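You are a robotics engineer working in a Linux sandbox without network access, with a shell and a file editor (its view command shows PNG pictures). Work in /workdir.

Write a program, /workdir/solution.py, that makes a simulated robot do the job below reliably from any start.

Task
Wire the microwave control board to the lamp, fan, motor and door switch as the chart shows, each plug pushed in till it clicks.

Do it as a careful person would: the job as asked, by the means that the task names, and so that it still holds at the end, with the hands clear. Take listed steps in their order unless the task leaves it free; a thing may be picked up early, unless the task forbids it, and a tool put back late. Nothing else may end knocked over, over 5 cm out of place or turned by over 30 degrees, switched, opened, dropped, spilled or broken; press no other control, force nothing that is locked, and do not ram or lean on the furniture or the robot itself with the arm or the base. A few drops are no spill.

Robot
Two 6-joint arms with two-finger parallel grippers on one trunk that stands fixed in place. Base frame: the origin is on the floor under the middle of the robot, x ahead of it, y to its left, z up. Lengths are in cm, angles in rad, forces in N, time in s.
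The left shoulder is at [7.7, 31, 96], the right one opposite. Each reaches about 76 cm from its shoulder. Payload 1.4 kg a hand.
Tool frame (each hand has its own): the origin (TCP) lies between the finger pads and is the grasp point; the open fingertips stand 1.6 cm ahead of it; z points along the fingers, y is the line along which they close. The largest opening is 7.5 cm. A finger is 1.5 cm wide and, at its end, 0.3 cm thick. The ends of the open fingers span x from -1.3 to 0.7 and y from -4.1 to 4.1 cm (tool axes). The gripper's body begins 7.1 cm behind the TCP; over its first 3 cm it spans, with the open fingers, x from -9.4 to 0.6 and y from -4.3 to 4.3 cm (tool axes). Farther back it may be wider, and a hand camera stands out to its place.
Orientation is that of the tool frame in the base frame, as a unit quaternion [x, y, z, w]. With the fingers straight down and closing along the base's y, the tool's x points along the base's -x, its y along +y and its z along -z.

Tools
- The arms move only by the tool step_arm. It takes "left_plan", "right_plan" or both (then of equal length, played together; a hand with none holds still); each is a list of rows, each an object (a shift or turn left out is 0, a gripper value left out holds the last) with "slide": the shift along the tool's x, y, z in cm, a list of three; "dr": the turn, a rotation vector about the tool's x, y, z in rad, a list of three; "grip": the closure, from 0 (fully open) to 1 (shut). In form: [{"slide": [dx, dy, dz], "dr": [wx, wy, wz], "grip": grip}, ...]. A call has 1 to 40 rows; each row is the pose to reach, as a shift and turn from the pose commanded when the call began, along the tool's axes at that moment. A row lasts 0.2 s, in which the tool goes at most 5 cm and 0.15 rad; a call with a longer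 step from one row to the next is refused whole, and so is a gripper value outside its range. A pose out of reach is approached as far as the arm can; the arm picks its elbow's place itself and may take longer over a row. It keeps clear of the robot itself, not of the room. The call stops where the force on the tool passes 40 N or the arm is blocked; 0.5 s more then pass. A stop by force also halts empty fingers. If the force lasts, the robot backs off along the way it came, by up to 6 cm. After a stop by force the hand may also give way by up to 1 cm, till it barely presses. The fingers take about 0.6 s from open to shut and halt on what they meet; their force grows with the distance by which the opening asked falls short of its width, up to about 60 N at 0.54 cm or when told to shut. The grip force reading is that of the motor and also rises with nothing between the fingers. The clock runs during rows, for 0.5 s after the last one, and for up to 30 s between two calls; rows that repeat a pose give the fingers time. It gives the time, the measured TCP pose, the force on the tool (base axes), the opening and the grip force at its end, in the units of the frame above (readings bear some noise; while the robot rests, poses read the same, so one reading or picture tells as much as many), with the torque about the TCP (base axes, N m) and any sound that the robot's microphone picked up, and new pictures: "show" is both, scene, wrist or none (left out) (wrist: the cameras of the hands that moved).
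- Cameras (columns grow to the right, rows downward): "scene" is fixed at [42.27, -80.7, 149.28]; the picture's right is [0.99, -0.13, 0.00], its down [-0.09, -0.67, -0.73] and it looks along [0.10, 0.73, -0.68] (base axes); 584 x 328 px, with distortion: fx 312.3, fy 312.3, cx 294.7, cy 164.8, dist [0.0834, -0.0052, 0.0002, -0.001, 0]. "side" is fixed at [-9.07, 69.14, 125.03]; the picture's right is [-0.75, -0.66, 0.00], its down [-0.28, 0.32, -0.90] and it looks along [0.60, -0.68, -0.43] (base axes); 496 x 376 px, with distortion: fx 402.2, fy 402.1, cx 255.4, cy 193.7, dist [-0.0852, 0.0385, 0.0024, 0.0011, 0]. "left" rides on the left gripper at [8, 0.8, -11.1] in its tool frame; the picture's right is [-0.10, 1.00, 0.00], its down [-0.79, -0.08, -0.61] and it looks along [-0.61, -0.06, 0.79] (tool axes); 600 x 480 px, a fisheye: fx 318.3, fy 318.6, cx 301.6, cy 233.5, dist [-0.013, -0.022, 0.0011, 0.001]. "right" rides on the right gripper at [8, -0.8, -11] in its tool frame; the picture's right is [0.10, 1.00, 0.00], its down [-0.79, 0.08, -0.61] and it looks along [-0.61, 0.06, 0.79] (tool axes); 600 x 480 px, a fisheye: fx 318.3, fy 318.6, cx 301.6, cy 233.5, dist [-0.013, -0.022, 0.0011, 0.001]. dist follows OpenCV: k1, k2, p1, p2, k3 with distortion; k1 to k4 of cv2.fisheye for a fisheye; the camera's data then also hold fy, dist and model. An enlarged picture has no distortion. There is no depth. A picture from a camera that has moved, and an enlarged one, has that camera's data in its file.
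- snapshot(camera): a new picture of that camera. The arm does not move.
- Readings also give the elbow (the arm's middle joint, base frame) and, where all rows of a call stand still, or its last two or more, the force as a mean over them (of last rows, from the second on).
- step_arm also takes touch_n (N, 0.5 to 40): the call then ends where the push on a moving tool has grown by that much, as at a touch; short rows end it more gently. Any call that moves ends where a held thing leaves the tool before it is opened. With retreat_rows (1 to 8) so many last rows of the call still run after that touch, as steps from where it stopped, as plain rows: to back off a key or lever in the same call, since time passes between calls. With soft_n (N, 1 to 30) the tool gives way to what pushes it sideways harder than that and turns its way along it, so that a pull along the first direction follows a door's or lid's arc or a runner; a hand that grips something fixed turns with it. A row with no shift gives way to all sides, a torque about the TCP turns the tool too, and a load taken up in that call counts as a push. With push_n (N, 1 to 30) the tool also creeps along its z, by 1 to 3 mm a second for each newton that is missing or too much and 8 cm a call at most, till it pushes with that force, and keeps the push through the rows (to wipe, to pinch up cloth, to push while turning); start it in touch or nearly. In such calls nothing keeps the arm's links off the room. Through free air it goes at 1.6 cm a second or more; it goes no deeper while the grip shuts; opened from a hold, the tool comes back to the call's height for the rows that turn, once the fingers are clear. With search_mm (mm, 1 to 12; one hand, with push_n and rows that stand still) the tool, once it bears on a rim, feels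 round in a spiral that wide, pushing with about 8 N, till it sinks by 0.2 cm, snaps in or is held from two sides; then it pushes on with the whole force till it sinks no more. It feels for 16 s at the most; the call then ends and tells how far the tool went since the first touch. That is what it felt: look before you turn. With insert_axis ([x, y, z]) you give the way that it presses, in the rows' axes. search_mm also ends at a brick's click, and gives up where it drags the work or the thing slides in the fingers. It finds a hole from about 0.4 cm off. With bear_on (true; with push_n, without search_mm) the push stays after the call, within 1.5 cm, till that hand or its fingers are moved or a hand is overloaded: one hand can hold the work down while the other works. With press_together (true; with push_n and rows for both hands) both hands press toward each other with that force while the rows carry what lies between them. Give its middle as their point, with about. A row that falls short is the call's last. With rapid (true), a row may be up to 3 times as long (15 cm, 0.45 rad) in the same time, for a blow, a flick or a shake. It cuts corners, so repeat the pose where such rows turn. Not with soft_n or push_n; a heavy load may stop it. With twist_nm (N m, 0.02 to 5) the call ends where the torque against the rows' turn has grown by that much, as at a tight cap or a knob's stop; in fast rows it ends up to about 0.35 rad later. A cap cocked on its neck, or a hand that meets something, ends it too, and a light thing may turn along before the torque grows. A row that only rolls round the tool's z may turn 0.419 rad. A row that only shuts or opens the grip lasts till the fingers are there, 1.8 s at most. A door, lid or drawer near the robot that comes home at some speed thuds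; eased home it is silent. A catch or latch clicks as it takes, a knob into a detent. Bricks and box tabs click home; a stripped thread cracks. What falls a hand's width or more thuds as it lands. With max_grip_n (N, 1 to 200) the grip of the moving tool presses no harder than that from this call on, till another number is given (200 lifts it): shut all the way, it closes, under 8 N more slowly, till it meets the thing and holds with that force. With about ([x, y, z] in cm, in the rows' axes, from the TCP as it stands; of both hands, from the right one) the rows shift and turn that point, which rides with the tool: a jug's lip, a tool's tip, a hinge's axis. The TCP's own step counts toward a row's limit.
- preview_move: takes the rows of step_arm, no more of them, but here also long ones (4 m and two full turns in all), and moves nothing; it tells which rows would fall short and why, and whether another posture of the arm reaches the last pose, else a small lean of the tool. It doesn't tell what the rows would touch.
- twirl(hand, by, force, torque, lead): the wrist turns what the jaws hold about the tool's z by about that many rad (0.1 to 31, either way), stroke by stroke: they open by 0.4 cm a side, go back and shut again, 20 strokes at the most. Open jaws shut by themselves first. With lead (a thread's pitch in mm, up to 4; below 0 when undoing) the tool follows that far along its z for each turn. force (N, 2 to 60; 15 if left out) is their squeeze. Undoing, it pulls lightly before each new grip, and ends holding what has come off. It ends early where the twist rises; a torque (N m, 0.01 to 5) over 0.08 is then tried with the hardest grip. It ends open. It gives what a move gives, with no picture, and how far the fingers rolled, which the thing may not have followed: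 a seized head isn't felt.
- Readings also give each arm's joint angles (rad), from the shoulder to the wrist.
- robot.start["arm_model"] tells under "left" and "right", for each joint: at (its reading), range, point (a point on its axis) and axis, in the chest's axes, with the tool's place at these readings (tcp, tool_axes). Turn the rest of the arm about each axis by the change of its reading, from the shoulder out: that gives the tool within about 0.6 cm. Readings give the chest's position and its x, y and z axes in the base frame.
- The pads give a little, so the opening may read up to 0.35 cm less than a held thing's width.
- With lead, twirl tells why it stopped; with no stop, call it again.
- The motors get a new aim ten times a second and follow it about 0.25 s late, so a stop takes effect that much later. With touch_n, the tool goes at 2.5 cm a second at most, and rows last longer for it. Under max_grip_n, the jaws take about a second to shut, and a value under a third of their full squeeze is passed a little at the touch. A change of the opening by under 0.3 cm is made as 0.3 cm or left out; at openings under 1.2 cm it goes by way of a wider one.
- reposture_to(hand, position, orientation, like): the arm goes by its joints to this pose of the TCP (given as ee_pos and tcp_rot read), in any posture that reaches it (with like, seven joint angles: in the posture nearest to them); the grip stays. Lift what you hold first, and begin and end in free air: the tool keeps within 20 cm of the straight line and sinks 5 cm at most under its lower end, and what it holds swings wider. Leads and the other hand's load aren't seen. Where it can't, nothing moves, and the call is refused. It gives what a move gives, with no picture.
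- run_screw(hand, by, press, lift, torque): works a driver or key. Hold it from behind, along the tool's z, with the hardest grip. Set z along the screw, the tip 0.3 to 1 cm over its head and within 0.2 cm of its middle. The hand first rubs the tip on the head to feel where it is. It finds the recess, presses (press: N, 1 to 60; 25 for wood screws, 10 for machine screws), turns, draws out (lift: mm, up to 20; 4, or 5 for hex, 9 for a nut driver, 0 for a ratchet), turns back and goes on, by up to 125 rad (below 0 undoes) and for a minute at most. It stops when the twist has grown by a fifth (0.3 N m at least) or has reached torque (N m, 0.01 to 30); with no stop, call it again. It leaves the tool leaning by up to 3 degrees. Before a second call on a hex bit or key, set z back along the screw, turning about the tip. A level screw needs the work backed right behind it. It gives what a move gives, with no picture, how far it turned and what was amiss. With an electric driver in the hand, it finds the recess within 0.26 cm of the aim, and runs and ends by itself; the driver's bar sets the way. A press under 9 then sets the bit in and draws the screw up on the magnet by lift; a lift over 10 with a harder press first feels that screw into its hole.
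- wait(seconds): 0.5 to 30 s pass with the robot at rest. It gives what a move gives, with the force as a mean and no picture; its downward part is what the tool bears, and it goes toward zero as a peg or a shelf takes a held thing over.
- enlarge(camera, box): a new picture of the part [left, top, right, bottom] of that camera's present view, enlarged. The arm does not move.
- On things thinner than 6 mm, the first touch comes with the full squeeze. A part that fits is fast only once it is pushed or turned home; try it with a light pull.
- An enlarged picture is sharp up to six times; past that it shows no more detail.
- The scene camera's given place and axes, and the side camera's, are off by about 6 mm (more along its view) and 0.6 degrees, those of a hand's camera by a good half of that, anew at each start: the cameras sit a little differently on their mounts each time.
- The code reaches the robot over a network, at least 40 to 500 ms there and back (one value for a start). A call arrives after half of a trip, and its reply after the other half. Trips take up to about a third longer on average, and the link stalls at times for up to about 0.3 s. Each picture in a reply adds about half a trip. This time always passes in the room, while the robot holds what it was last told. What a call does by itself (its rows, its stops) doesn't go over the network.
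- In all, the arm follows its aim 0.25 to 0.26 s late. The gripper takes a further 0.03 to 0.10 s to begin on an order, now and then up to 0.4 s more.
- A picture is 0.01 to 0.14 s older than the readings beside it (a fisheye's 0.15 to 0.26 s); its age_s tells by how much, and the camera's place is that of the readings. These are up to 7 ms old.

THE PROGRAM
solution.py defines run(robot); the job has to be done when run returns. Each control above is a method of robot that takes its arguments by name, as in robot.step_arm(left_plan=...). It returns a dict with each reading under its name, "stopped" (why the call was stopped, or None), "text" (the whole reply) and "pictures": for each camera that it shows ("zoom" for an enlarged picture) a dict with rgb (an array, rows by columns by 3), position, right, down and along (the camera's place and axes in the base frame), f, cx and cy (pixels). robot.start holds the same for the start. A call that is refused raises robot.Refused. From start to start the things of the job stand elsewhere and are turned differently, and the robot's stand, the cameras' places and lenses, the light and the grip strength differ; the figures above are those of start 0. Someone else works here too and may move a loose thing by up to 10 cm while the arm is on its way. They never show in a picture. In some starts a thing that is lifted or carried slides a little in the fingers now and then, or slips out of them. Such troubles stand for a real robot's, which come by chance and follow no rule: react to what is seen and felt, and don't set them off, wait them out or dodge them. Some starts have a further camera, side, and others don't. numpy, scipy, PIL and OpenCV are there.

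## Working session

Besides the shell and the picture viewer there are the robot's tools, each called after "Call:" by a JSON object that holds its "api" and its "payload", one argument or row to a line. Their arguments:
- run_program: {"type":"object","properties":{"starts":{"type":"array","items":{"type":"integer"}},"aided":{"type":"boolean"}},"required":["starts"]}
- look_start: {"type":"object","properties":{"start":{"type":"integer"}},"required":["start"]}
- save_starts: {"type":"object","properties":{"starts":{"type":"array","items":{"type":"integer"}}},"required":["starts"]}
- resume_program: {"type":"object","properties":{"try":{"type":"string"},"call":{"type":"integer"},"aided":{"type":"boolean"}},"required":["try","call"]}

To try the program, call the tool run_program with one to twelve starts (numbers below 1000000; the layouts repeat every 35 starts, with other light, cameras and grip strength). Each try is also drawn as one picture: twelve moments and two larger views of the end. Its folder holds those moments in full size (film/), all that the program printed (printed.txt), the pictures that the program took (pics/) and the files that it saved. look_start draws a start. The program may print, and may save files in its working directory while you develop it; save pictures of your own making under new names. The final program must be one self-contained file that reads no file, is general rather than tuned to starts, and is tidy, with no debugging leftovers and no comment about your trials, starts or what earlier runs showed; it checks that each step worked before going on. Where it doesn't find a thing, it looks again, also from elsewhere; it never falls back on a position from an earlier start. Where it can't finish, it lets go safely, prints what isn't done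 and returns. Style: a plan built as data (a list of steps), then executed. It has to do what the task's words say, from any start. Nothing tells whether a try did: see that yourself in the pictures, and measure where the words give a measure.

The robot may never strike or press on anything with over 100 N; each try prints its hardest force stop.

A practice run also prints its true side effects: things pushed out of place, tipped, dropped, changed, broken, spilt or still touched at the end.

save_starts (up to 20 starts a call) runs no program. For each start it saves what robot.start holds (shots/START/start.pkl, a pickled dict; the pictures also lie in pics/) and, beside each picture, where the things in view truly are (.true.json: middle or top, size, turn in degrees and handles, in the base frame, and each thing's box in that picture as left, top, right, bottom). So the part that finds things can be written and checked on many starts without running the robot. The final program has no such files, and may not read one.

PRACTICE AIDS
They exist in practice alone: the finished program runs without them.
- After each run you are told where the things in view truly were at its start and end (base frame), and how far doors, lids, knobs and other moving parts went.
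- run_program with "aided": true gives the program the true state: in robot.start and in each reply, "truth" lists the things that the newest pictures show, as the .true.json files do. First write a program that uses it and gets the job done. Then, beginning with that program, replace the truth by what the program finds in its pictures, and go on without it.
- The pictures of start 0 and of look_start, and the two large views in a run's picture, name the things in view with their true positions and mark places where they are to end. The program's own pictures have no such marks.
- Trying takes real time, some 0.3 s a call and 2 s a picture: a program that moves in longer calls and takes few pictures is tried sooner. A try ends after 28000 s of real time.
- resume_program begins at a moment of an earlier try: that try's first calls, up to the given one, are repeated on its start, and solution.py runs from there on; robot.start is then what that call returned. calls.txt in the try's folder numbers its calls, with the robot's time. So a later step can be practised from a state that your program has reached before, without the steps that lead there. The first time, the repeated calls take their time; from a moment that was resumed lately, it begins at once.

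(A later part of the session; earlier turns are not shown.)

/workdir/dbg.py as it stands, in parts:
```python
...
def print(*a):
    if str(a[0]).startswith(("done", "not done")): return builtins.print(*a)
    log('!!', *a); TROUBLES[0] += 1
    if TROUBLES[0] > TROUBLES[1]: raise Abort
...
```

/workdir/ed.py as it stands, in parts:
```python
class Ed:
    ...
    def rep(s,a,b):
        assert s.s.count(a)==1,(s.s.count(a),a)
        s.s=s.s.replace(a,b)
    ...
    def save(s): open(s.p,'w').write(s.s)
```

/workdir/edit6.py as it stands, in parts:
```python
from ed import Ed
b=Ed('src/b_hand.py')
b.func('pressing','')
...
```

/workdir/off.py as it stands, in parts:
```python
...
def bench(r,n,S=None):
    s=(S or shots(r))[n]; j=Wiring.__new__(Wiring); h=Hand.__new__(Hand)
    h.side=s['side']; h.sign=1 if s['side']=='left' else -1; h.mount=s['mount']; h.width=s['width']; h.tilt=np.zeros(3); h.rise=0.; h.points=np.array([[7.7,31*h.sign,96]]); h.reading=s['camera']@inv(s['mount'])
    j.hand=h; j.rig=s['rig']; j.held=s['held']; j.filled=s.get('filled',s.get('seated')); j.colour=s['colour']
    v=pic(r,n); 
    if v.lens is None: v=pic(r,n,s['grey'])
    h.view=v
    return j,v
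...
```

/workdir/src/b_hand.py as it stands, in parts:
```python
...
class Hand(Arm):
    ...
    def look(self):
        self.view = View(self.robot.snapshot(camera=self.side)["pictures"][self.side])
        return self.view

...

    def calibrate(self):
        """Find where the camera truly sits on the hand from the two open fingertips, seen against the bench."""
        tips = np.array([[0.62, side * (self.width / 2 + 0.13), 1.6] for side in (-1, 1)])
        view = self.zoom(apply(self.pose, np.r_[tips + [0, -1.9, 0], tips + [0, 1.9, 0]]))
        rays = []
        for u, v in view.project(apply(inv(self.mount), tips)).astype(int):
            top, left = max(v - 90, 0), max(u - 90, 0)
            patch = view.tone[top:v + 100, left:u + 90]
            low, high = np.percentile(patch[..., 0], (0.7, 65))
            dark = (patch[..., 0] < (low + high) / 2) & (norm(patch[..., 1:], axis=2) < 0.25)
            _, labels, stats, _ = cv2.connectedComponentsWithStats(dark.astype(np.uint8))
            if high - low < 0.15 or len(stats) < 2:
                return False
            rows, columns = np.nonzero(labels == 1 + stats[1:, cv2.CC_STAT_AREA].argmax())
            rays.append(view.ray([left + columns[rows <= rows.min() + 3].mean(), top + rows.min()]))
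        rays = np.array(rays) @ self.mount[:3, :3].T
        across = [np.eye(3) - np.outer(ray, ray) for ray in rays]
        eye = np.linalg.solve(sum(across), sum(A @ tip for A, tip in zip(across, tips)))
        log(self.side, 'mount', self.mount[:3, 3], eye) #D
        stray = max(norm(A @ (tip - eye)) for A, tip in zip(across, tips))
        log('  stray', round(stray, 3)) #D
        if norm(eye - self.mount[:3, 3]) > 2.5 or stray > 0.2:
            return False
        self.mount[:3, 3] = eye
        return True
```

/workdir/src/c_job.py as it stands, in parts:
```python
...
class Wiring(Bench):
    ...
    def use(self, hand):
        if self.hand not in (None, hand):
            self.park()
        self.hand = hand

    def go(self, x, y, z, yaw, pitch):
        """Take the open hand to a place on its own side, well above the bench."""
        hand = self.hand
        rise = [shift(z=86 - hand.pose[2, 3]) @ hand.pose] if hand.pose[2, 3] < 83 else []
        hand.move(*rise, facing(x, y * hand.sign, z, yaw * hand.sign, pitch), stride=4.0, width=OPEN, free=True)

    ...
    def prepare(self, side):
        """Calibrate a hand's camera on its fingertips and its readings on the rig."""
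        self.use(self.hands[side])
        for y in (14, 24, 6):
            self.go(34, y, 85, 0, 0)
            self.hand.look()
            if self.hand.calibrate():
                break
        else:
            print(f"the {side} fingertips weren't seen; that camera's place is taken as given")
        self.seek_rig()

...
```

```bash
cd /workdir && sed -n 680,1003p src/c_job.py; cat src/d_plan.py; cat dbg.py
```

```text
        if not 1.0 < hand.width < 1.65:
            raise Trouble("the fingers didn't close on the plug")

    def way_round(self, start, end):
        """Poses on the bench that lead from the start closely round the rig's corners to the end."""
        ends = apply(inv(self.rig), [start[:3, 3], end[:3, 3]])[:, :2]
        out = 26.5 * np.sign(max(ends[:, 1], key=abs))
        front, back = (FACE - 4, out), (9, out)

        def cost(corners):
            points = np.array([ends[0], *corners, ends[1]])
            x, y = np.linspace(points[:-1], points[1:], 30).T
            inside = np.min([x - front[0], back[0] - x, abs(out) - np.abs(y)], axis=0).clip(0)
            return norm(np.diff(points, axis=0), axis=1) @ (1 + 20 * inside.mean(axis=1))

        corners = [self.rig @ shift(*corner) for corner in min([(), (front,), (back,), (back, front)], key=cost)]
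        return [level(*T[:2, 3], LYING, heading(T)) for T in (start, *corners, end)]

    def carry(self, goal):
        """Take the held plug round the rig to over a pose. It goes low, which keeps the harness flat, unless there
        are plugs to pass. With its other end in, it goes high, so that the lead sweeps nothing along."""
        hand = self.hand
        start, *way = self.way_round(hand.pose @ self.held, goal)
        ends = sorted(apply(inv(self.rig), [start[:3, 3], goal[:3, 3]])[:, 1])
        second = bool(self.anchors())
        height = HIGH if second or any(ends[0] - 5 < SOCKETS[k] < ends[1] + 5 for k in self.filled) else LOW
        rising = blend(start, way[0], 0.3 if second or len(way) == 1 else 0.6)
        stops = [(start, LOW), *((T, height + 4 * second) for T in (rising, *way)), (goal, max(height, goal[2, 3] + 0.8))]
        hand.move(*(shift(z=z - T[2, 3]) @ T @ inv(self.held) for T, z in stops))

    def let_go(self):
        hand = self.hand
        self.checked.clear()
        hand.relax()
        hand.grip(min(max(2.6, hand.width + 1.2), OPEN))
        self.held = None
        hand.move(hand.pose @ shift(z=-2), shift(z=4) @ hand.pose @ shift(z=-2), stride=1.5)

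    def lay(self, socket):
        """Put the held plug down at a better place, going forward so that its lead comes to lie behind it. One that
        lay on its side is swung down in an arc, to either side by turns, which rolls it over with its lead."""
        hand = self.hand
        rolling, sense = hand.width < FLAT, -hand.sign * (-1) ** len(self.laid)
        stages = [rollover(sense), rollover(-sense)] if rolling else [[shift(-5, 0, 5), shift(-2, 0, 2), shift(z=0.1)]]
        _, (first, *way, down) = self.free_place(socket, 3, [[T @ inv(self.held) for T in stage] for stage in stages], rolling)
        log('  lay', flat(_), tilt(down @ self.held)[0]) #D
        self.carry(first @ self.held)
        hand.move(*way, down, stride=2.0)
        hand.settle(down, 0.25)
        self.let_go()
        self.setbacks = 0

    def pinch_lead(self, stretch, grasp):
        """Come down on a stretch of the lead by sight and close the fingers on it. Gives where it was."""
        hand = self.hand
        hand.move(shift(z=9) @ stretch @ grasp, width=2.4, free=True)
        for up in (3.5, 1.2):
            hand.settle(shift(z=up) @ stretch @ grasp, 0.25)
            seen = [T for T in thin_stretches(self.places_of(hand.zoom(around(stretch, 1)), self.colour, stretch[2, 3]))
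                    if apart(T, stretch) < 2.5 and abs(T[:3, 0] @ stretch[:3, 0]) > 0.7]
            if not seen:
                raise Trouble("the lead isn't where it was")
            nearest = min(seen, key=lambda T: apart(T, stretch))
            stretch = level(*(nearest @ shift((inv(nearest) @ stretch)[0, 3]))[:3, 3], heading(stretch))
            log('  lead', up, flat(stretch)) #D
        for up in (0.1, -0.35, -0.75, -1.1):
            hand.move(shift(z=up) @ stretch @ grasp, stride=0.7)
            if hand.force[2] > 6:
                break
        hand.grip(0)
        log('  pinched', up, hand.width, show(inv(stretch @ grasp) @ hand.pose)[:3], hand.force); hand.look() #D
        if hand.width > 0.6:
            raise Trouble("the fingers caught more than the lead")
        return stretch

    def drag(self, socket):
        """Pinch the lead near a plug that can't be picked up, and draw the plug to a better place."""
        def plan(_, grasp, along):
            return self.free_place(socket, along, [[shift(-along) @ grasp]])[0] @ shift(-along)

        stretch, grasp, goal = self.pinch_for(self.stretches_from([self.taken[-1][:3, 3]]), 6, plan)
        log('  drag', self.hand.side, flat(stretch), show(grasp @ inv(pinch(0)))[3:], 'to', flat(goal)) #D
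        stretch = self.pinch_lead(stretch, grasp)
        way = [shift(z=2.2) @ T for T in self.way_round(stretch, goal @ shift(4))] + [goal @ shift(z=0.4)]
        self.hand.move(*(T @ grasp for T in way), stride=1.5)
        log('  dragged', self.hand.width, show(inv(way[-1] @ grasp) @ self.hand.pose)[:3], self.hand.force); self.hand.look() #D
        self.let_go()

    def hoist(self, rig, lift):
        """Pinch the lead far from its plugs, lift it that high and lay it down clear of the rig at that pose."""
        stretch, grasp, way = self.pinch_for(self.stretches_from(self.ends(self.colour)), LEAD / 2,
                                             lambda stretch, grasp, _: self.clear_way(stretch, grasp, lift, rig))
        log('  hoist', self.colour, flat(stretch), show(grasp @ inv(pinch(0)))[3:], lift) #D
        stretch = self.pinch_lead(stretch, grasp)
        self.hand.move(*(T @ grasp for T in (shift(z=lift / 2.5) @ stretch, *way)), stride=1.5)
        log('  landed', self.hand.width, show(inv(way[-1] @ grasp) @ self.hand.pose)[:3], self.hand.force) #D
        self.let_go()

    def unhook(self):
        """Take a harness that lies over the rig's end by its outer plug, high up and then out to the side."""
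        hand, plugs = self.hand, sorted(self.see_plugs(), key=lambda plug: -self.hand.sign * plug[1, 3])
        choices = [(plug, grip) for plug in plugs for grip in GRIPS if self.suits(hand, seat(plug) @ hold(*grip), plug)]
        if not choices:
            raise Trouble("the plugs are out of reach")
        plug, grip = choices[0]
        self.pick(plug, grip)
        log('  unhook', flat(plug), grip) #D
        x, y, _ = (self.rig @ shift(0, hand.sign * END))[:3, 3]
        out = hand.sign * min(abs(y) + 32, self.edges[hand.side] - 6)
        way = [shift(z=4) @ plug, level(x, y, TABLE + 24), level(50, out, TABLE + 20), level(46, out, TABLE + 6),
               level(52, out, LYING + 0.2)]
        hand.move(*(T @ inv(self.held) for T in way), stride=2.0)
        self.let_go()

    def swing(self, yaw):
        """Lift the rig's near end by its last socket, and swing it about the far end to that heading."""
        hand = self.hand
        handle, foot = shift(FACE + 2.05, hand.sign * SOCKETS[0], 2.8), shift(3, -hand.sign * END)

        def turned(share, lift=0.0):
            """The rig's pose after that share of the way, with its near end lifted by that angle."""
            return self.rig @ foot @ turn(z=share * (yaw - heading(self.rig))) @ turn(x=hand.sign * lift) @ inv(foot)

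        pitch = next((p for p in PITCHES if all(hand.reaches(turned(k) @ handle @ hold(p)) for k in (0, 1))), PITCHES[0])
        hand.move(shift(z=9) @ self.rig @ handle @ hold(pitch), width=4.5, free=True)
        for up in (3.5, 0):
            if not self.see_rig():
                raise Trouble("the rig is out of sight")
            hand.settle(shift(z=up) @ self.rig @ handle @ hold(pitch), 0.25)
        hand.grip(0)
        log('  swing', np.degrees([heading(self.rig), yaw]), pitch, hand.width, hand.force) #D
        if not 2.0 < hand.width < 2.6:
            raise Trouble("the fingers didn't close on the socket")
        grasp = inv(self.rig) @ hand.pose
        try:
            hand.haul([turned(share, 0.045) @ grasp for share in np.linspace(0, 1, 5)] + [turned(1) @ grasp])
        finally:
            self.rig = min((turned(share) for share in np.linspace(0, 1, 21)), key=lambda T: apart(T @ grasp, hand.pose))
            hand.relax()
            self.let_go()

    # -------- plugging in

    def press_home(self, socket):
        """Push the plug in by short, ever firmer pulses, keeping it square, till it clicks. Bearing down keeps the
        rig from sliding. Tells whether the nose stands in the hole."""
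        hand, clicks, lean = self.hand, self.hand.clicks, np.zeros(3)
        for forward in PULSES:
            depth, aside, up, *slant = self.nose(socket)
            lean = np.clip(lean - 0.5 * np.array(slant), -0.06, 0.06)
            square = self.mouth(socket) @ shift(TIP + depth) @ turn(*lean) @ shift(-TIP)
            force = forward * self.rig[:3, :3] @ (1, -aside, -0.35 - abs(SOCKETS[socket]) / 70 - up)
            pulse = [0.6 * force, force, force, 0.6 * force, 6 * self.rig[:3, 0]]
            hand.push(hand.nearest(square @ inv(self.held), hand.q), pulse)
            log('  pulse', forward, np.degrees(lean).round(1), heard(hand.reply), show(twist(self.nose(socket)))) #D
            if hand.clicks > clicks:
                self.clicked.add(socket)
                return True
            if abs(self.nose(socket)[2]) > 1.2:
                self.see_nose(socket)
                return False
            depth, aside, up = self.see_nose(socket, 2)[:3]
            if not -0.2 < depth < HOME + 0.35 or abs(aside) > 0.25 or abs(up) > 0.4:
                return False
            if socket in self.clicked and depth > HOME and forward > PULSES[1]:
                break
        return True

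    def insert(self, socket, pitch):
        """Bring the held plug to the socket, set it on till it is seen to stand in the hole, and push it home."""
        hand, offset = self.hand, np.zeros(2)
        hand.move(shift(z=2) @ hand.pose)
        self.see_held(hand.zoom(around(hand.pose @ self.held)))
        log('  held', show(hold(pitch) @ self.held), hand.width, self.merit) #D
        self.carry(self.mouth(socket) @ shift(-4.5))
        for short in (1.3, 0.5):
            self.see_nose(socket)
            slid = untwist(hold(pitch) @ self.held)
            if slid[0] < -0.45 or norm(slid[:3]) > 0.8 or abs(slid[4]) > 0.25:
                raise Trouble("the plug has slid in the fingers")
            hand.settle(self.mouth(socket) @ shift(-short) @ inv(self.held), 0.2 * short, self.rig[:3, 0])
        self.see_nose(socket)
        self.tried.add(socket)
        for _ in range(8):
            axis = self.rig[:3, 0]
            hand.settle(self.mouth(socket) @ shift(-0.2, *offset) @ inv(self.held), 0.07, axis)
            log(' peck', offset, hand.nudges, self.nose(socket)[:3]) #D
            if norm(self.nose(socket)[1:3] - offset) > 0.6:
                raise Trouble("the plug can't be brought before the hole")
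            hand.push(hand.q, [force * axis for force in (1, 1, 2, 2, 4, 4)])
            miss = self.see_nose(socket, 0)[1:3] - (0, 0.04)
            if norm(miss) < 0.27 and self.press_home(socket):
                return self.let_go()
            hand.push(hand.q, [2 * axis, 0 * axis])
            retreat = [self.mouth(socket) @ shift(-0.7, *at) @ inv(self.held) for at in (self.nose(socket)[1:3], offset)]
            hand.move(*retreat, stride=0.5)
            offset = np.clip(offset - 0.5 * miss, -0.3, 0.3)
        raise Trouble("the plug doesn't find the hole")

    def push_again(self, socket, depth):
        """Take a fresh hold of a plug that stands half in or askew, and push it home."""
        hand, pitch = self.servers(socket)[0]
        self.pressed.append(socket)
        if hand is not self.hand:
            self.use(hand)
            depth = self.inspect(socket) or depth
        self.pick(self.mouth(socket) @ shift(depth), (pitch, False))
        try:
            _, aside, up, _, slope, _ = self.see_nose(socket)
            if norm((aside, up)) > 0.45 or abs(slope) > 0.2:
                raise Trouble("the plug isn't held in line with its socket")
            self.press_home(socket)
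        finally:
            self.let_go()

    def inspect(self, socket):
        """Look how deep a plug of the harness stands in the socket, if need be from several sides."""
        x, y, _ = self.mouth(socket)[:3, 3]
        if not self.hand.reaches(facing(x - 6, y, 86, 0, 0.3)):
            self.use(self.servers(socket)[0][0])
        self.filled[socket], depth = self.colour, np.nan
        for back, aside, z in ((6, 0, 86), (3, 4, 88), (8, -4, 85), (0, 0, 90)):
            self.go(x - back, y * self.hand.sign + aside, z, 0, 0.3)
            if self.see_rig():
                depth = self.see_socket(socket)
                if depth is None:
                    del self.filled[socket]
                    self.clicked.discard(socket)
                if depth is None or not np.isnan(depth):
                    return depth
        if socket not in self.clicked:
            raise Trouble("the socket can't be seen well")
        return HOME

    def stray_end(self):
        """Where the lead is last seen on its way to a plug that isn't on the open bench."""
        lead = self.leads[self.colour]
        anchors = [anchor[:3, 3] for anchor in self.anchors()]
        traces = [trace(lead, [start]) for start in anchors or lead[np.argsort(lead[:, 0])][::12]]
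        along = max(traces, key=lambda along: (along < LEAD).sum(), default=np.zeros(0))
        if (along < LEAD).sum() < 10:
            raise Trouble("the harness is not in sight")
        return level(*lead[np.where(along < LEAD, along, 0).argmax()])

    def fetch(self, socket, side, failed):
        """Find the harness's loose plugs and take the best way on, shunning those that failed on them before."""
        def cost(way):
            alike = [old for old in failed if old[1] == way[1] and apart(old[2], way[2]) < 1.5]
            return way[0] + sum(0.45 + 0.2 * (old[3:] == way[3:]) for old in alike)

        plugs = self.survey(side)
        way = min(self.ways_on(plugs, socket), key=cost) if plugs else (0, "drag", self.stray_end(), None, None)
        _, step, plug, hand, grip = way
        log(' take', step, hand and hand.side, flat(plug), tilt(plug), grip) #D
        failed.append(way)
        self.taken.append(plug)
        if hand is None:
            return self.drag(socket) if step == "drag" else self.hoist(self.rig, 4)
        self.use(hand)
        self.pick(plug, grip, step == "lift")
        if step == "insert" and hand.width > FLAT:
            return self.insert(socket, grip[0])
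        self.lay(socket)

    def put_back(self, socket):
        """Draw a plug that is still held in the air back from the rig and lay it on the bench."""
        hand = self.hand
        if self.held is not None and socket is not None and hand.width > 0.9 and (hand.pose @ self.held)[2, 3] > LYING + 1:
            hand.move(hand.pose @ self.held @ shift(-4) @ inv(self.held), stride=1.5)
            self.lay(socket)

    def drop_off(self):
        """Lower what the hand still holds to the bench, open the fingers and raise them."""
        hand = self.hand
        if hand.width < 1.75 and hand.pose[2, 3] > TABLE + 4 and off_rig(self.rig, hand.pose[:3, 3:].T) > 3:
            hand.move(shift(z=TABLE + 2.5 - hand.pose[2, 3]) @ hand.pose, stride=1.5)
        if hand.pose[2, 3] < 84 or hand.width < 2:
            self.let_go()

    def attempt(self, step, *arguments, socket=None):
        """Run a step and give its result. If it fails, say so and leave the hand empty and free."""
        try:
            result, self.setbacks = step(*arguments), 0
            return result
        except self.faults as fault:
            self.setbacks += 1
            if not isinstance(fault, Trouble): log(traceback.format_exc()) #D
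            print(f"setback ({step.__name__}): {fault}")
        for remedy in (lambda: self.put_back(socket), self.drop_off):
            try:
                remedy()
            except self.faults as fault:
                print("while letting go:", fault)
        self.held = None

    def is_home(self, socket, depth):
        """Whether a plug at that depth is home. One that has clicked gets some leeway if its lead keeps drawing it
        askew. One that hasn't must stand at full depth even after fresh pushes."""
        pushes = self.pressed.count(socket)
        if socket in self.clicked:
            return depth > HOME - min(0.1 + 0.07 * pushes, 0.3)
        return pushes > 1 and depth > HOME - 0.04

    def advance(self, socket, side, failed):
        """Do the next thing that the socket needs. Tells whether its plug was seen to be home."""
        depth = self.inspect(socket) if socket in self.tried else None
        if depth is None:
            self.tried.discard(socket)
            self.fetch(socket, side, failed)
        elif self.is_home(socket, depth):
            return True
        else:
            self.push_again(socket, depth)
        return False

    def connect(self, colour, socket, side):
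        """See to it that a plug of that colour is home in that socket."""
        self.colour, self.taken, self.laid, self.setbacks, failed = colour, [], [], 0, []
        if socket not in self.checked:
            self.done.discard(socket)
            if not any(self.attempt(self.advance, socket, side, failed, socket=socket) for _ in range(12)):
                raise Trouble(f"the {colour} plug doesn't get home")
            self.done.add(socket)
            self.checked.add(socket)


# ---------------------------------------------------------------- the plan

# Each harness on the chart, with the socket of its part and its socket on the board.
CHART = dict(yellow=(0, 3), blue=(1, 4), red=(6, 2), green=(7, 5))
SURVEY = [(name, dict(side=side)) for side in ("right", "left") for name in ("prepare", "untangle")]


def wiring_plan(job):
    """The steps that wire the board and then go over the sockets, again if anything had to be touched. The side whose
    hand has the longer way goes first, while the bench in front of the rig is free, and on each side the nearer harness."""
    first = "right" if job.rig[1, 3] > 0 else "left"
    found = {colour: job.found.get(colour, ("left" if CHART[colour][0] < 4 else "right", 99)) for colour in CHART}
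    steps = []
    for colour in sorted(CHART, key=lambda colour: (found[colour][0] != first, found[colour][1])):
        plugs = [dict(colour=colour, socket=socket, side=found[colour][0]) for socket in CHART[colour]]
        steps += [("bring", plugs[0]), ("connect", plugs[0]), ("connect", plugs[1])]
    connections = [step for step in steps if step[0] == "connect"]
    return steps + 3 * sorted(connections, key=lambda step: step[1]["socket"], reverse=first == "left")


def execute(job, steps):
    for name, arguments in steps:
        try:
            getattr(job, name)(**arguments)
        except job.faults as fault:
            print(f"step failed ({name}): {fault}")


def run(robot):
    job = Wiring(robot)
    execute(job, SURVEY)
    if job.rig is not None:
        execute(job, wiring_plan(job))
    execute(job, [("park", {})])
    missing = [f"the {colour} plug in socket {socket + 1} from the left"
               for colour, sockets in CHART.items() for socket in sockets if socket not in job.done]
    print("not done: " + ", ".join(missing) if missing else "done: all eight plugs are home")


# ================= debug harness
import pickle, time, os, builtins, traceback
np.set_printoptions(suppress=True, precision=2, linewidth=200, legacy='1.25')
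LOG = open('log.txt', 'w'); CALLS = [0]; ROBOT = [None]
def log(*a): LOG.write(f'{CALLS[0]:4d} ' + ' '.join(map(str, a)) + '\n'); LOG.flush()
TROUBLES = [0, 20]; MAXCALLS = [1400]
class Abort(Exception): pass
def print(*a):
    if str(a[0]).startswith(("done", "not done")): return builtins.print(*a)
    log('!!', *a); TROUBLES[0] += 1
    if TROUBLES[0] > TROUBLES[1]: raise Abort
def show(T): return np.r_[T[:3, 3], np.degrees(rotvec(T[:3, :3])).round(1)]
def flat(T): return np.r_[T[:2, 3], np.degrees(heading(T)).round(1)]
def tilt(T): return np.degrees([(np.arctan2(T[2, 1], T[2, 2]) + np.pi / 2) % np.pi - np.pi / 2, -np.arcsin(T[2, 0])]).round()
def heard(r): return ' '.join(l for l in r['text'].splitlines() if l.startswith('heard'))
def dbg(view, items, tag, hidden=None):
    im = view.rgb[:, :, ::-1].copy()
    for k, (model, T) in enumerate(items):
        for u in view.project(apply(T, model.outline(T, hidden if k == 0 else None, view)[0])):
            cv2.circle(im, tuple(np.round(u).astype(int)), 1, (255, 0, 255) if k == 0 else (255, 255, 0), -1)
    cv2.imwrite(f'd{CALLS[0]:03d}_{tag}.jpg', im)
def truth(job, socket):
    t = ROBOT[0].last.get('truth')
    if not t: return ''
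    t = t['things'] if isinstance(t, dict) else t
    rig = [e for e in t if 'rig' in e['name']]
    if not rig: return ''
    R = level(*rig[0]['centre'][:2], 74, np.radians(rig[0]['yaw'] + 90))
    pl = [apply(inv(R), e['centre']) - [FACE - TIP, SOCKETS[socket], HOLE] for e in t if e['name'] == job.colour + ' harness plug']
    return f"TRUE {min(pl, key=norm) if pl else ''}"
class Spy:
    time = 0
    def __init__(s, robot): s.robot, s.start, s.Refused, s.last = robot, robot.start, robot.Refused, robot.start
    def __getattr__(s, name):
        def call(**kw):
            if CALLS[0] > MAXCALLS[0] or os.path.exists('/workdir/STOP'): raise Abort
            s.last = r = getattr(s.robot, name)(**kw); CALLS[0] += 1; s.time = r.get('time_s', s.time)
            if r.get('stopped') or (heard(r) and 'snap' not in heard(r)): log('** ', name, r.get('stopped'), heard(r))
            if name in ('snapshot', 'enlarge') and JOB[0] is not None:
                j = JOB[0]; h = j.hand
                SHOTS[CALLS[0]] = dict(side=h.side, camera=h.camera, mount=h.mount.copy(), width=h.width, rig=j.rig, held=j.held, filled=dict(j.filled), colour=j.colour, grey=getattr(h, 'view', None) and h.view.grey)
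            return r
        return call
JOB = [None]; SHOTS = {}
def save(job, tag):
    robot = job.hands['left'].robot
    state = {k: v for k, v in job.__dict__.items() if k not in ('hands', 'hand', 'robot', 'faults')}
    hands = {s: {k: v for k, v in h.__dict__.items() if k not in ('robot', 'reply', 'view')} for s, h in job.hands.items()}
    pickle.dump((state, hands, job.hand and job.hand.side), open(f'state_{CALLS[0]:03d}_{tag}.pkl', 'wb'))
def restore(robot, path):
    state, hands, side = pickle.load(open(path, 'rb'))
    job = Wiring.__new__(Wiring); job.__dict__.update(state); job.hands = {}
    for s, d in hands.items():
        h = job.hands[s] = Hand.__new__(Hand); h.__dict__.update(d); h.robot = robot
    job.hand = job.hands.get(side); job.robot = robot; job.faults = (Trouble, robot.Refused, ValueError, IndexError); JOB[0] = job
    for h in job.hands.values(): h.look()
    return job
_connect, _init = Wiring.connect, Wiring.__init__
def connect(self, *a, **k):
    log('==== connect', a or k, round(ROBOT[0].time), 'cpu', round(time.process_time()), time.strftime('%H:%M:%S')); save(self, 'connect')
    try: return _connect(self, *a, **k)
    finally: pickle.dump(SHOTS, open('shots.pkl', 'wb'))
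def init(self, robot): _init(self, robot); JOB[0] = self
Wiring.connect, Wiring.__init__ = connect, init
_run = run
def run(robot):
    ROBOT[0] = Spy(robot)
    try: (globals().get('experiment') or _run)(ROBOT[0])
    except Abort: builtins.print('aborted')
    except Exception: log(traceback.format_exc()); raise
    finally:
        pickle.dump(SHOTS, open('shots.pkl', 'wb'))
        log('END', JOB[0] and JOB[0].filled, round(ROBOT[0].time), 'cpu', round(time.process_time()), time.strftime('%H:%M:%S'))
        builtins.print('in', JOB[0] and len(JOB[0].filled), 'calls', CALLS[0], 'troubles', TROUBLES[0])
```

```bash
cd /workdir && cat ed.py && cat > edit15.py <<'EOF'
from ed import Ed
e = Ed('src/b_hand.py')
e.rep('''    def calibrate(self):
        """Find where the camera truly sits on the hand from the two open fingertips, seen against the bench."""
''', '''    def find_eye(self):
        """Where the camera truly sits on the hand, going by the two open fingertips. None unless both are seen well."""
        self.look()
''')
e.rep('''            if high - low < 0.15 or len(stats) < 2:
                return False
''', '''            if high - low < 0.15 or len(stats) < 2:
                return None
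''')
e.rep('''        if norm(eye - self.mount[:3, 3]) > 2.5 or stray > 0.2:
            return False
        self.mount[:3, 3] = eye
        return True
''', '''        return eye if norm(eye - self.mount[:3, 3]) < 2.5 and stray < 0.08 else None
''')
e.save()
e = Ed('src/c_job.py')
e.rep('''        """Calibrate a hand's camera on its fingertips and its readings on the rig."""
        self.use(self.hands[side])
        for y in (14, 24, 6):
            self.go(34, y, 85, 0, 0)
            self.hand.look()
            if self.hand.calibrate():
                break
        else:
            print(f"the {side} fingertips weren't seen; that camera's place is taken as given")
''', '''        """Calibrate a hand's camera on its fingertips, seen against the bench from two places that agree, and its
        readings on the rig."""
        self.use(self.hands[side])
        eyes = []
        for x, y in ((34, 14), (36, 6), (34, 24), (36, 34), (34, 42)):
            self.go(x, y, 85, 0, 0)
            eyes += [eye for eye in [self.hand.find_eye()] if eye is not None]
            if any(norm(a - b) < 0.15 for a, b in combinations(eyes, 2)):
                break
        if eyes:
            self.hand.mount[:3, 3] = np.median(eyes, axis=0)
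        else:
            print(f"the {side} fingertips weren't seen; that camera's place is taken as given")
''')
e.save()
EOF
python3 edit15.py && grep -n "calibrate\|find_eye" src/*.py; grep -h "mount" runs/070_*/log.txt runs/067_*/log.txt | head -50
```

```text
class Ed:
    def __init__(s,p): s.p=p; s.s=open(p).read()
    def rep(s,a,b):
        assert s.s.count(a)==1,(s.s.count(a),a)
        s.s=s.s.replace(a,b)
    def func(s,name,new,indent='    '):
        import re
        m=re.search(r'^'+indent+r'def '+name+r'\(.*?(?=^'+indent+r'(def |# ---|@)|^\S|\Z)',s.s,re.S|re.M)
        assert m,name
        tail=m.group(0)[len(m.group(0).rstrip('\n')):]
        s.s=s.s[:m.start()]+(new.strip('\n')+tail if new else '')+s.s[m.end():]
    def save(s): open(s.p,'w').write(s.s)
src/b_hand.py:242:    def find_eye(self):
src/c_job.py:398:            eyes += [eye for eye in [self.hand.find_eye()] if eye is not None]
   3 right mount [  8.08  -0.88 -11.09] [  8.3   -0.72 -11.03]
  11 left mount [  8.12   0.67 -11.1 ] [  8.12   0.48 -11.29]
   3 right mount [  8.1   -0.73 -11.12] [  7.72  -0.5  -10.53]
  11 left mount [  8.17   0.89 -11.06] [  7.87   0.5  -11.22]
   3 right mount [  8.08  -0.69 -11.11] [  7.4   -0.97 -10.55]
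  11 left mount [  8.08   0.85 -11.12] [  7.82   0.65 -10.58]
   3 right mount [  7.99  -0.86 -11.09] [  7.7   -0.68 -10.72]
  26 left mount [  7.96   0.73 -11.11] [  8.13   0.65 -11.04]
   3 right mount [  8.08  -0.68 -11.07] [  8.04  -0.58 -10.79]
  11 left mount [  8.08   0.87 -11.12] [  8.7    0.83 -11.32]
   3 right mount [  8.13  -0.74 -11.12] [  7.99  -0.58 -10.88]
  11 left mount [  8.13   0.86 -11.08] [  7.95   0.9  -10.75]
  36 left mount [  7.94   0.86 -11.1 ] [  7.42   0.95 -10.09]
   3 right mount [  8.08  -0.87 -11.06] [  8.08  -1.06 -10.95]
  11 left mount [  8.07   0.72 -11.08] [  8.24   1.15 -11.17]
   3 right mount [  8.13  -0.76 -11.08] [  7.67  -0.95 -10.67]
  11 left mount [  8.17   0.89 -11.12] [  8.71   0.6  -11.25]
   3 right mount [  7.97  -0.8  -11.08] [  8.07  -0.76 -11.03]
  11 left mount [  7.89   0.77 -11.11] [  7.45   0.87 -10.61]
   3 right mount [  8.13  -0.78 -11.09] [  7.95  -0.86 -10.15]
  28 left mount [  8.12   0.8  -11.14] [  7.44   0.7  -10.3 ]
   3 right mount [  8.12  -0.76 -11.12] [  8.15  -0.99 -10.86]
  12 left mount [  8.14   0.8  -11.11] [  7.97   0.52 -10.57]
   3 right mount [  8.02  -0.73 -11.09] [  8.15  -0.54 -10.81]
  11 left mount [  8.02   0.9  -11.09] [  8.1    1.22 -10.2 ]
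   3 right mount [  7.96  -0.83 -11.1 ] [  8.42  -0.98 -11.39]
  28 left mount [  7.89   0.78 -11.12] [  7.93   0.53 -10.77]
   3 right mount [  7.96  -0.77 -11.11] [ 7.76 -0.6  -9.93]
  29 left mount [  7.94   0.82 -11.09] [  8.05   0.82 -10.65]
   3 right mount [  8.05  -0.87 -11.08] [  8.11  -0.59 -10.86]
  75 left mount [  8.09   0.7  -11.08] [  8.28   0.66 -11.15]
   3 right mount [  7.93  -0.76 -11.1 ] [  8.04  -0.3  -10.84]
  28 left mount [  7.93   0.87 -11.13] [  7.73   0.87 -10.52]
   3 right mount [  7.96  -0.81 -11.09] [  8.42  -0.7  -11.04]
  73 left mount [  7.8    0.76 -10.89] [  8.44   0.8  -11.61]
   3 right mount [  8.04  -0.69 -11.07] [  8.03  -0.72 -10.86]
  27 left mount [  8.04   0.86 -11.12] [  7.91   0.66 -10.75]
   3 right mount [  8.14  -0.79 -11.1 ] [  8.09  -1.3  -11.13]
  11 left mount [  8.12   0.75 -11.11] [  7.64   0.78 -10.56]
   3 right mount [  8.09  -0.84 -11.1 ] [  7.42  -0.91 -10.52]
  28 left mount [  8.05   0.71 -11.12] [  8.09   0.95 -10.97]
   3 right mount [  8.06  -0.89 -11.12] [  8.14  -0.58 -10.89]
  29 left mount [  8.06   0.64 -11.11] [  8.03   0.33 -10.25]
   3 right mount [  7.96  -0.7  -11.1 ] [  7.95  -0.48 -10.99]
  30 left mount [  7.98   0.9  -11.13] [  8.07   1.4  -10.75]
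   3 right mount [  7.98  -0.84 -11.11] [  8.15  -0.83 -11.19]
  11 left mount [  8.     0.69 -11.13] [  7.87   0.95 -10.93]
```

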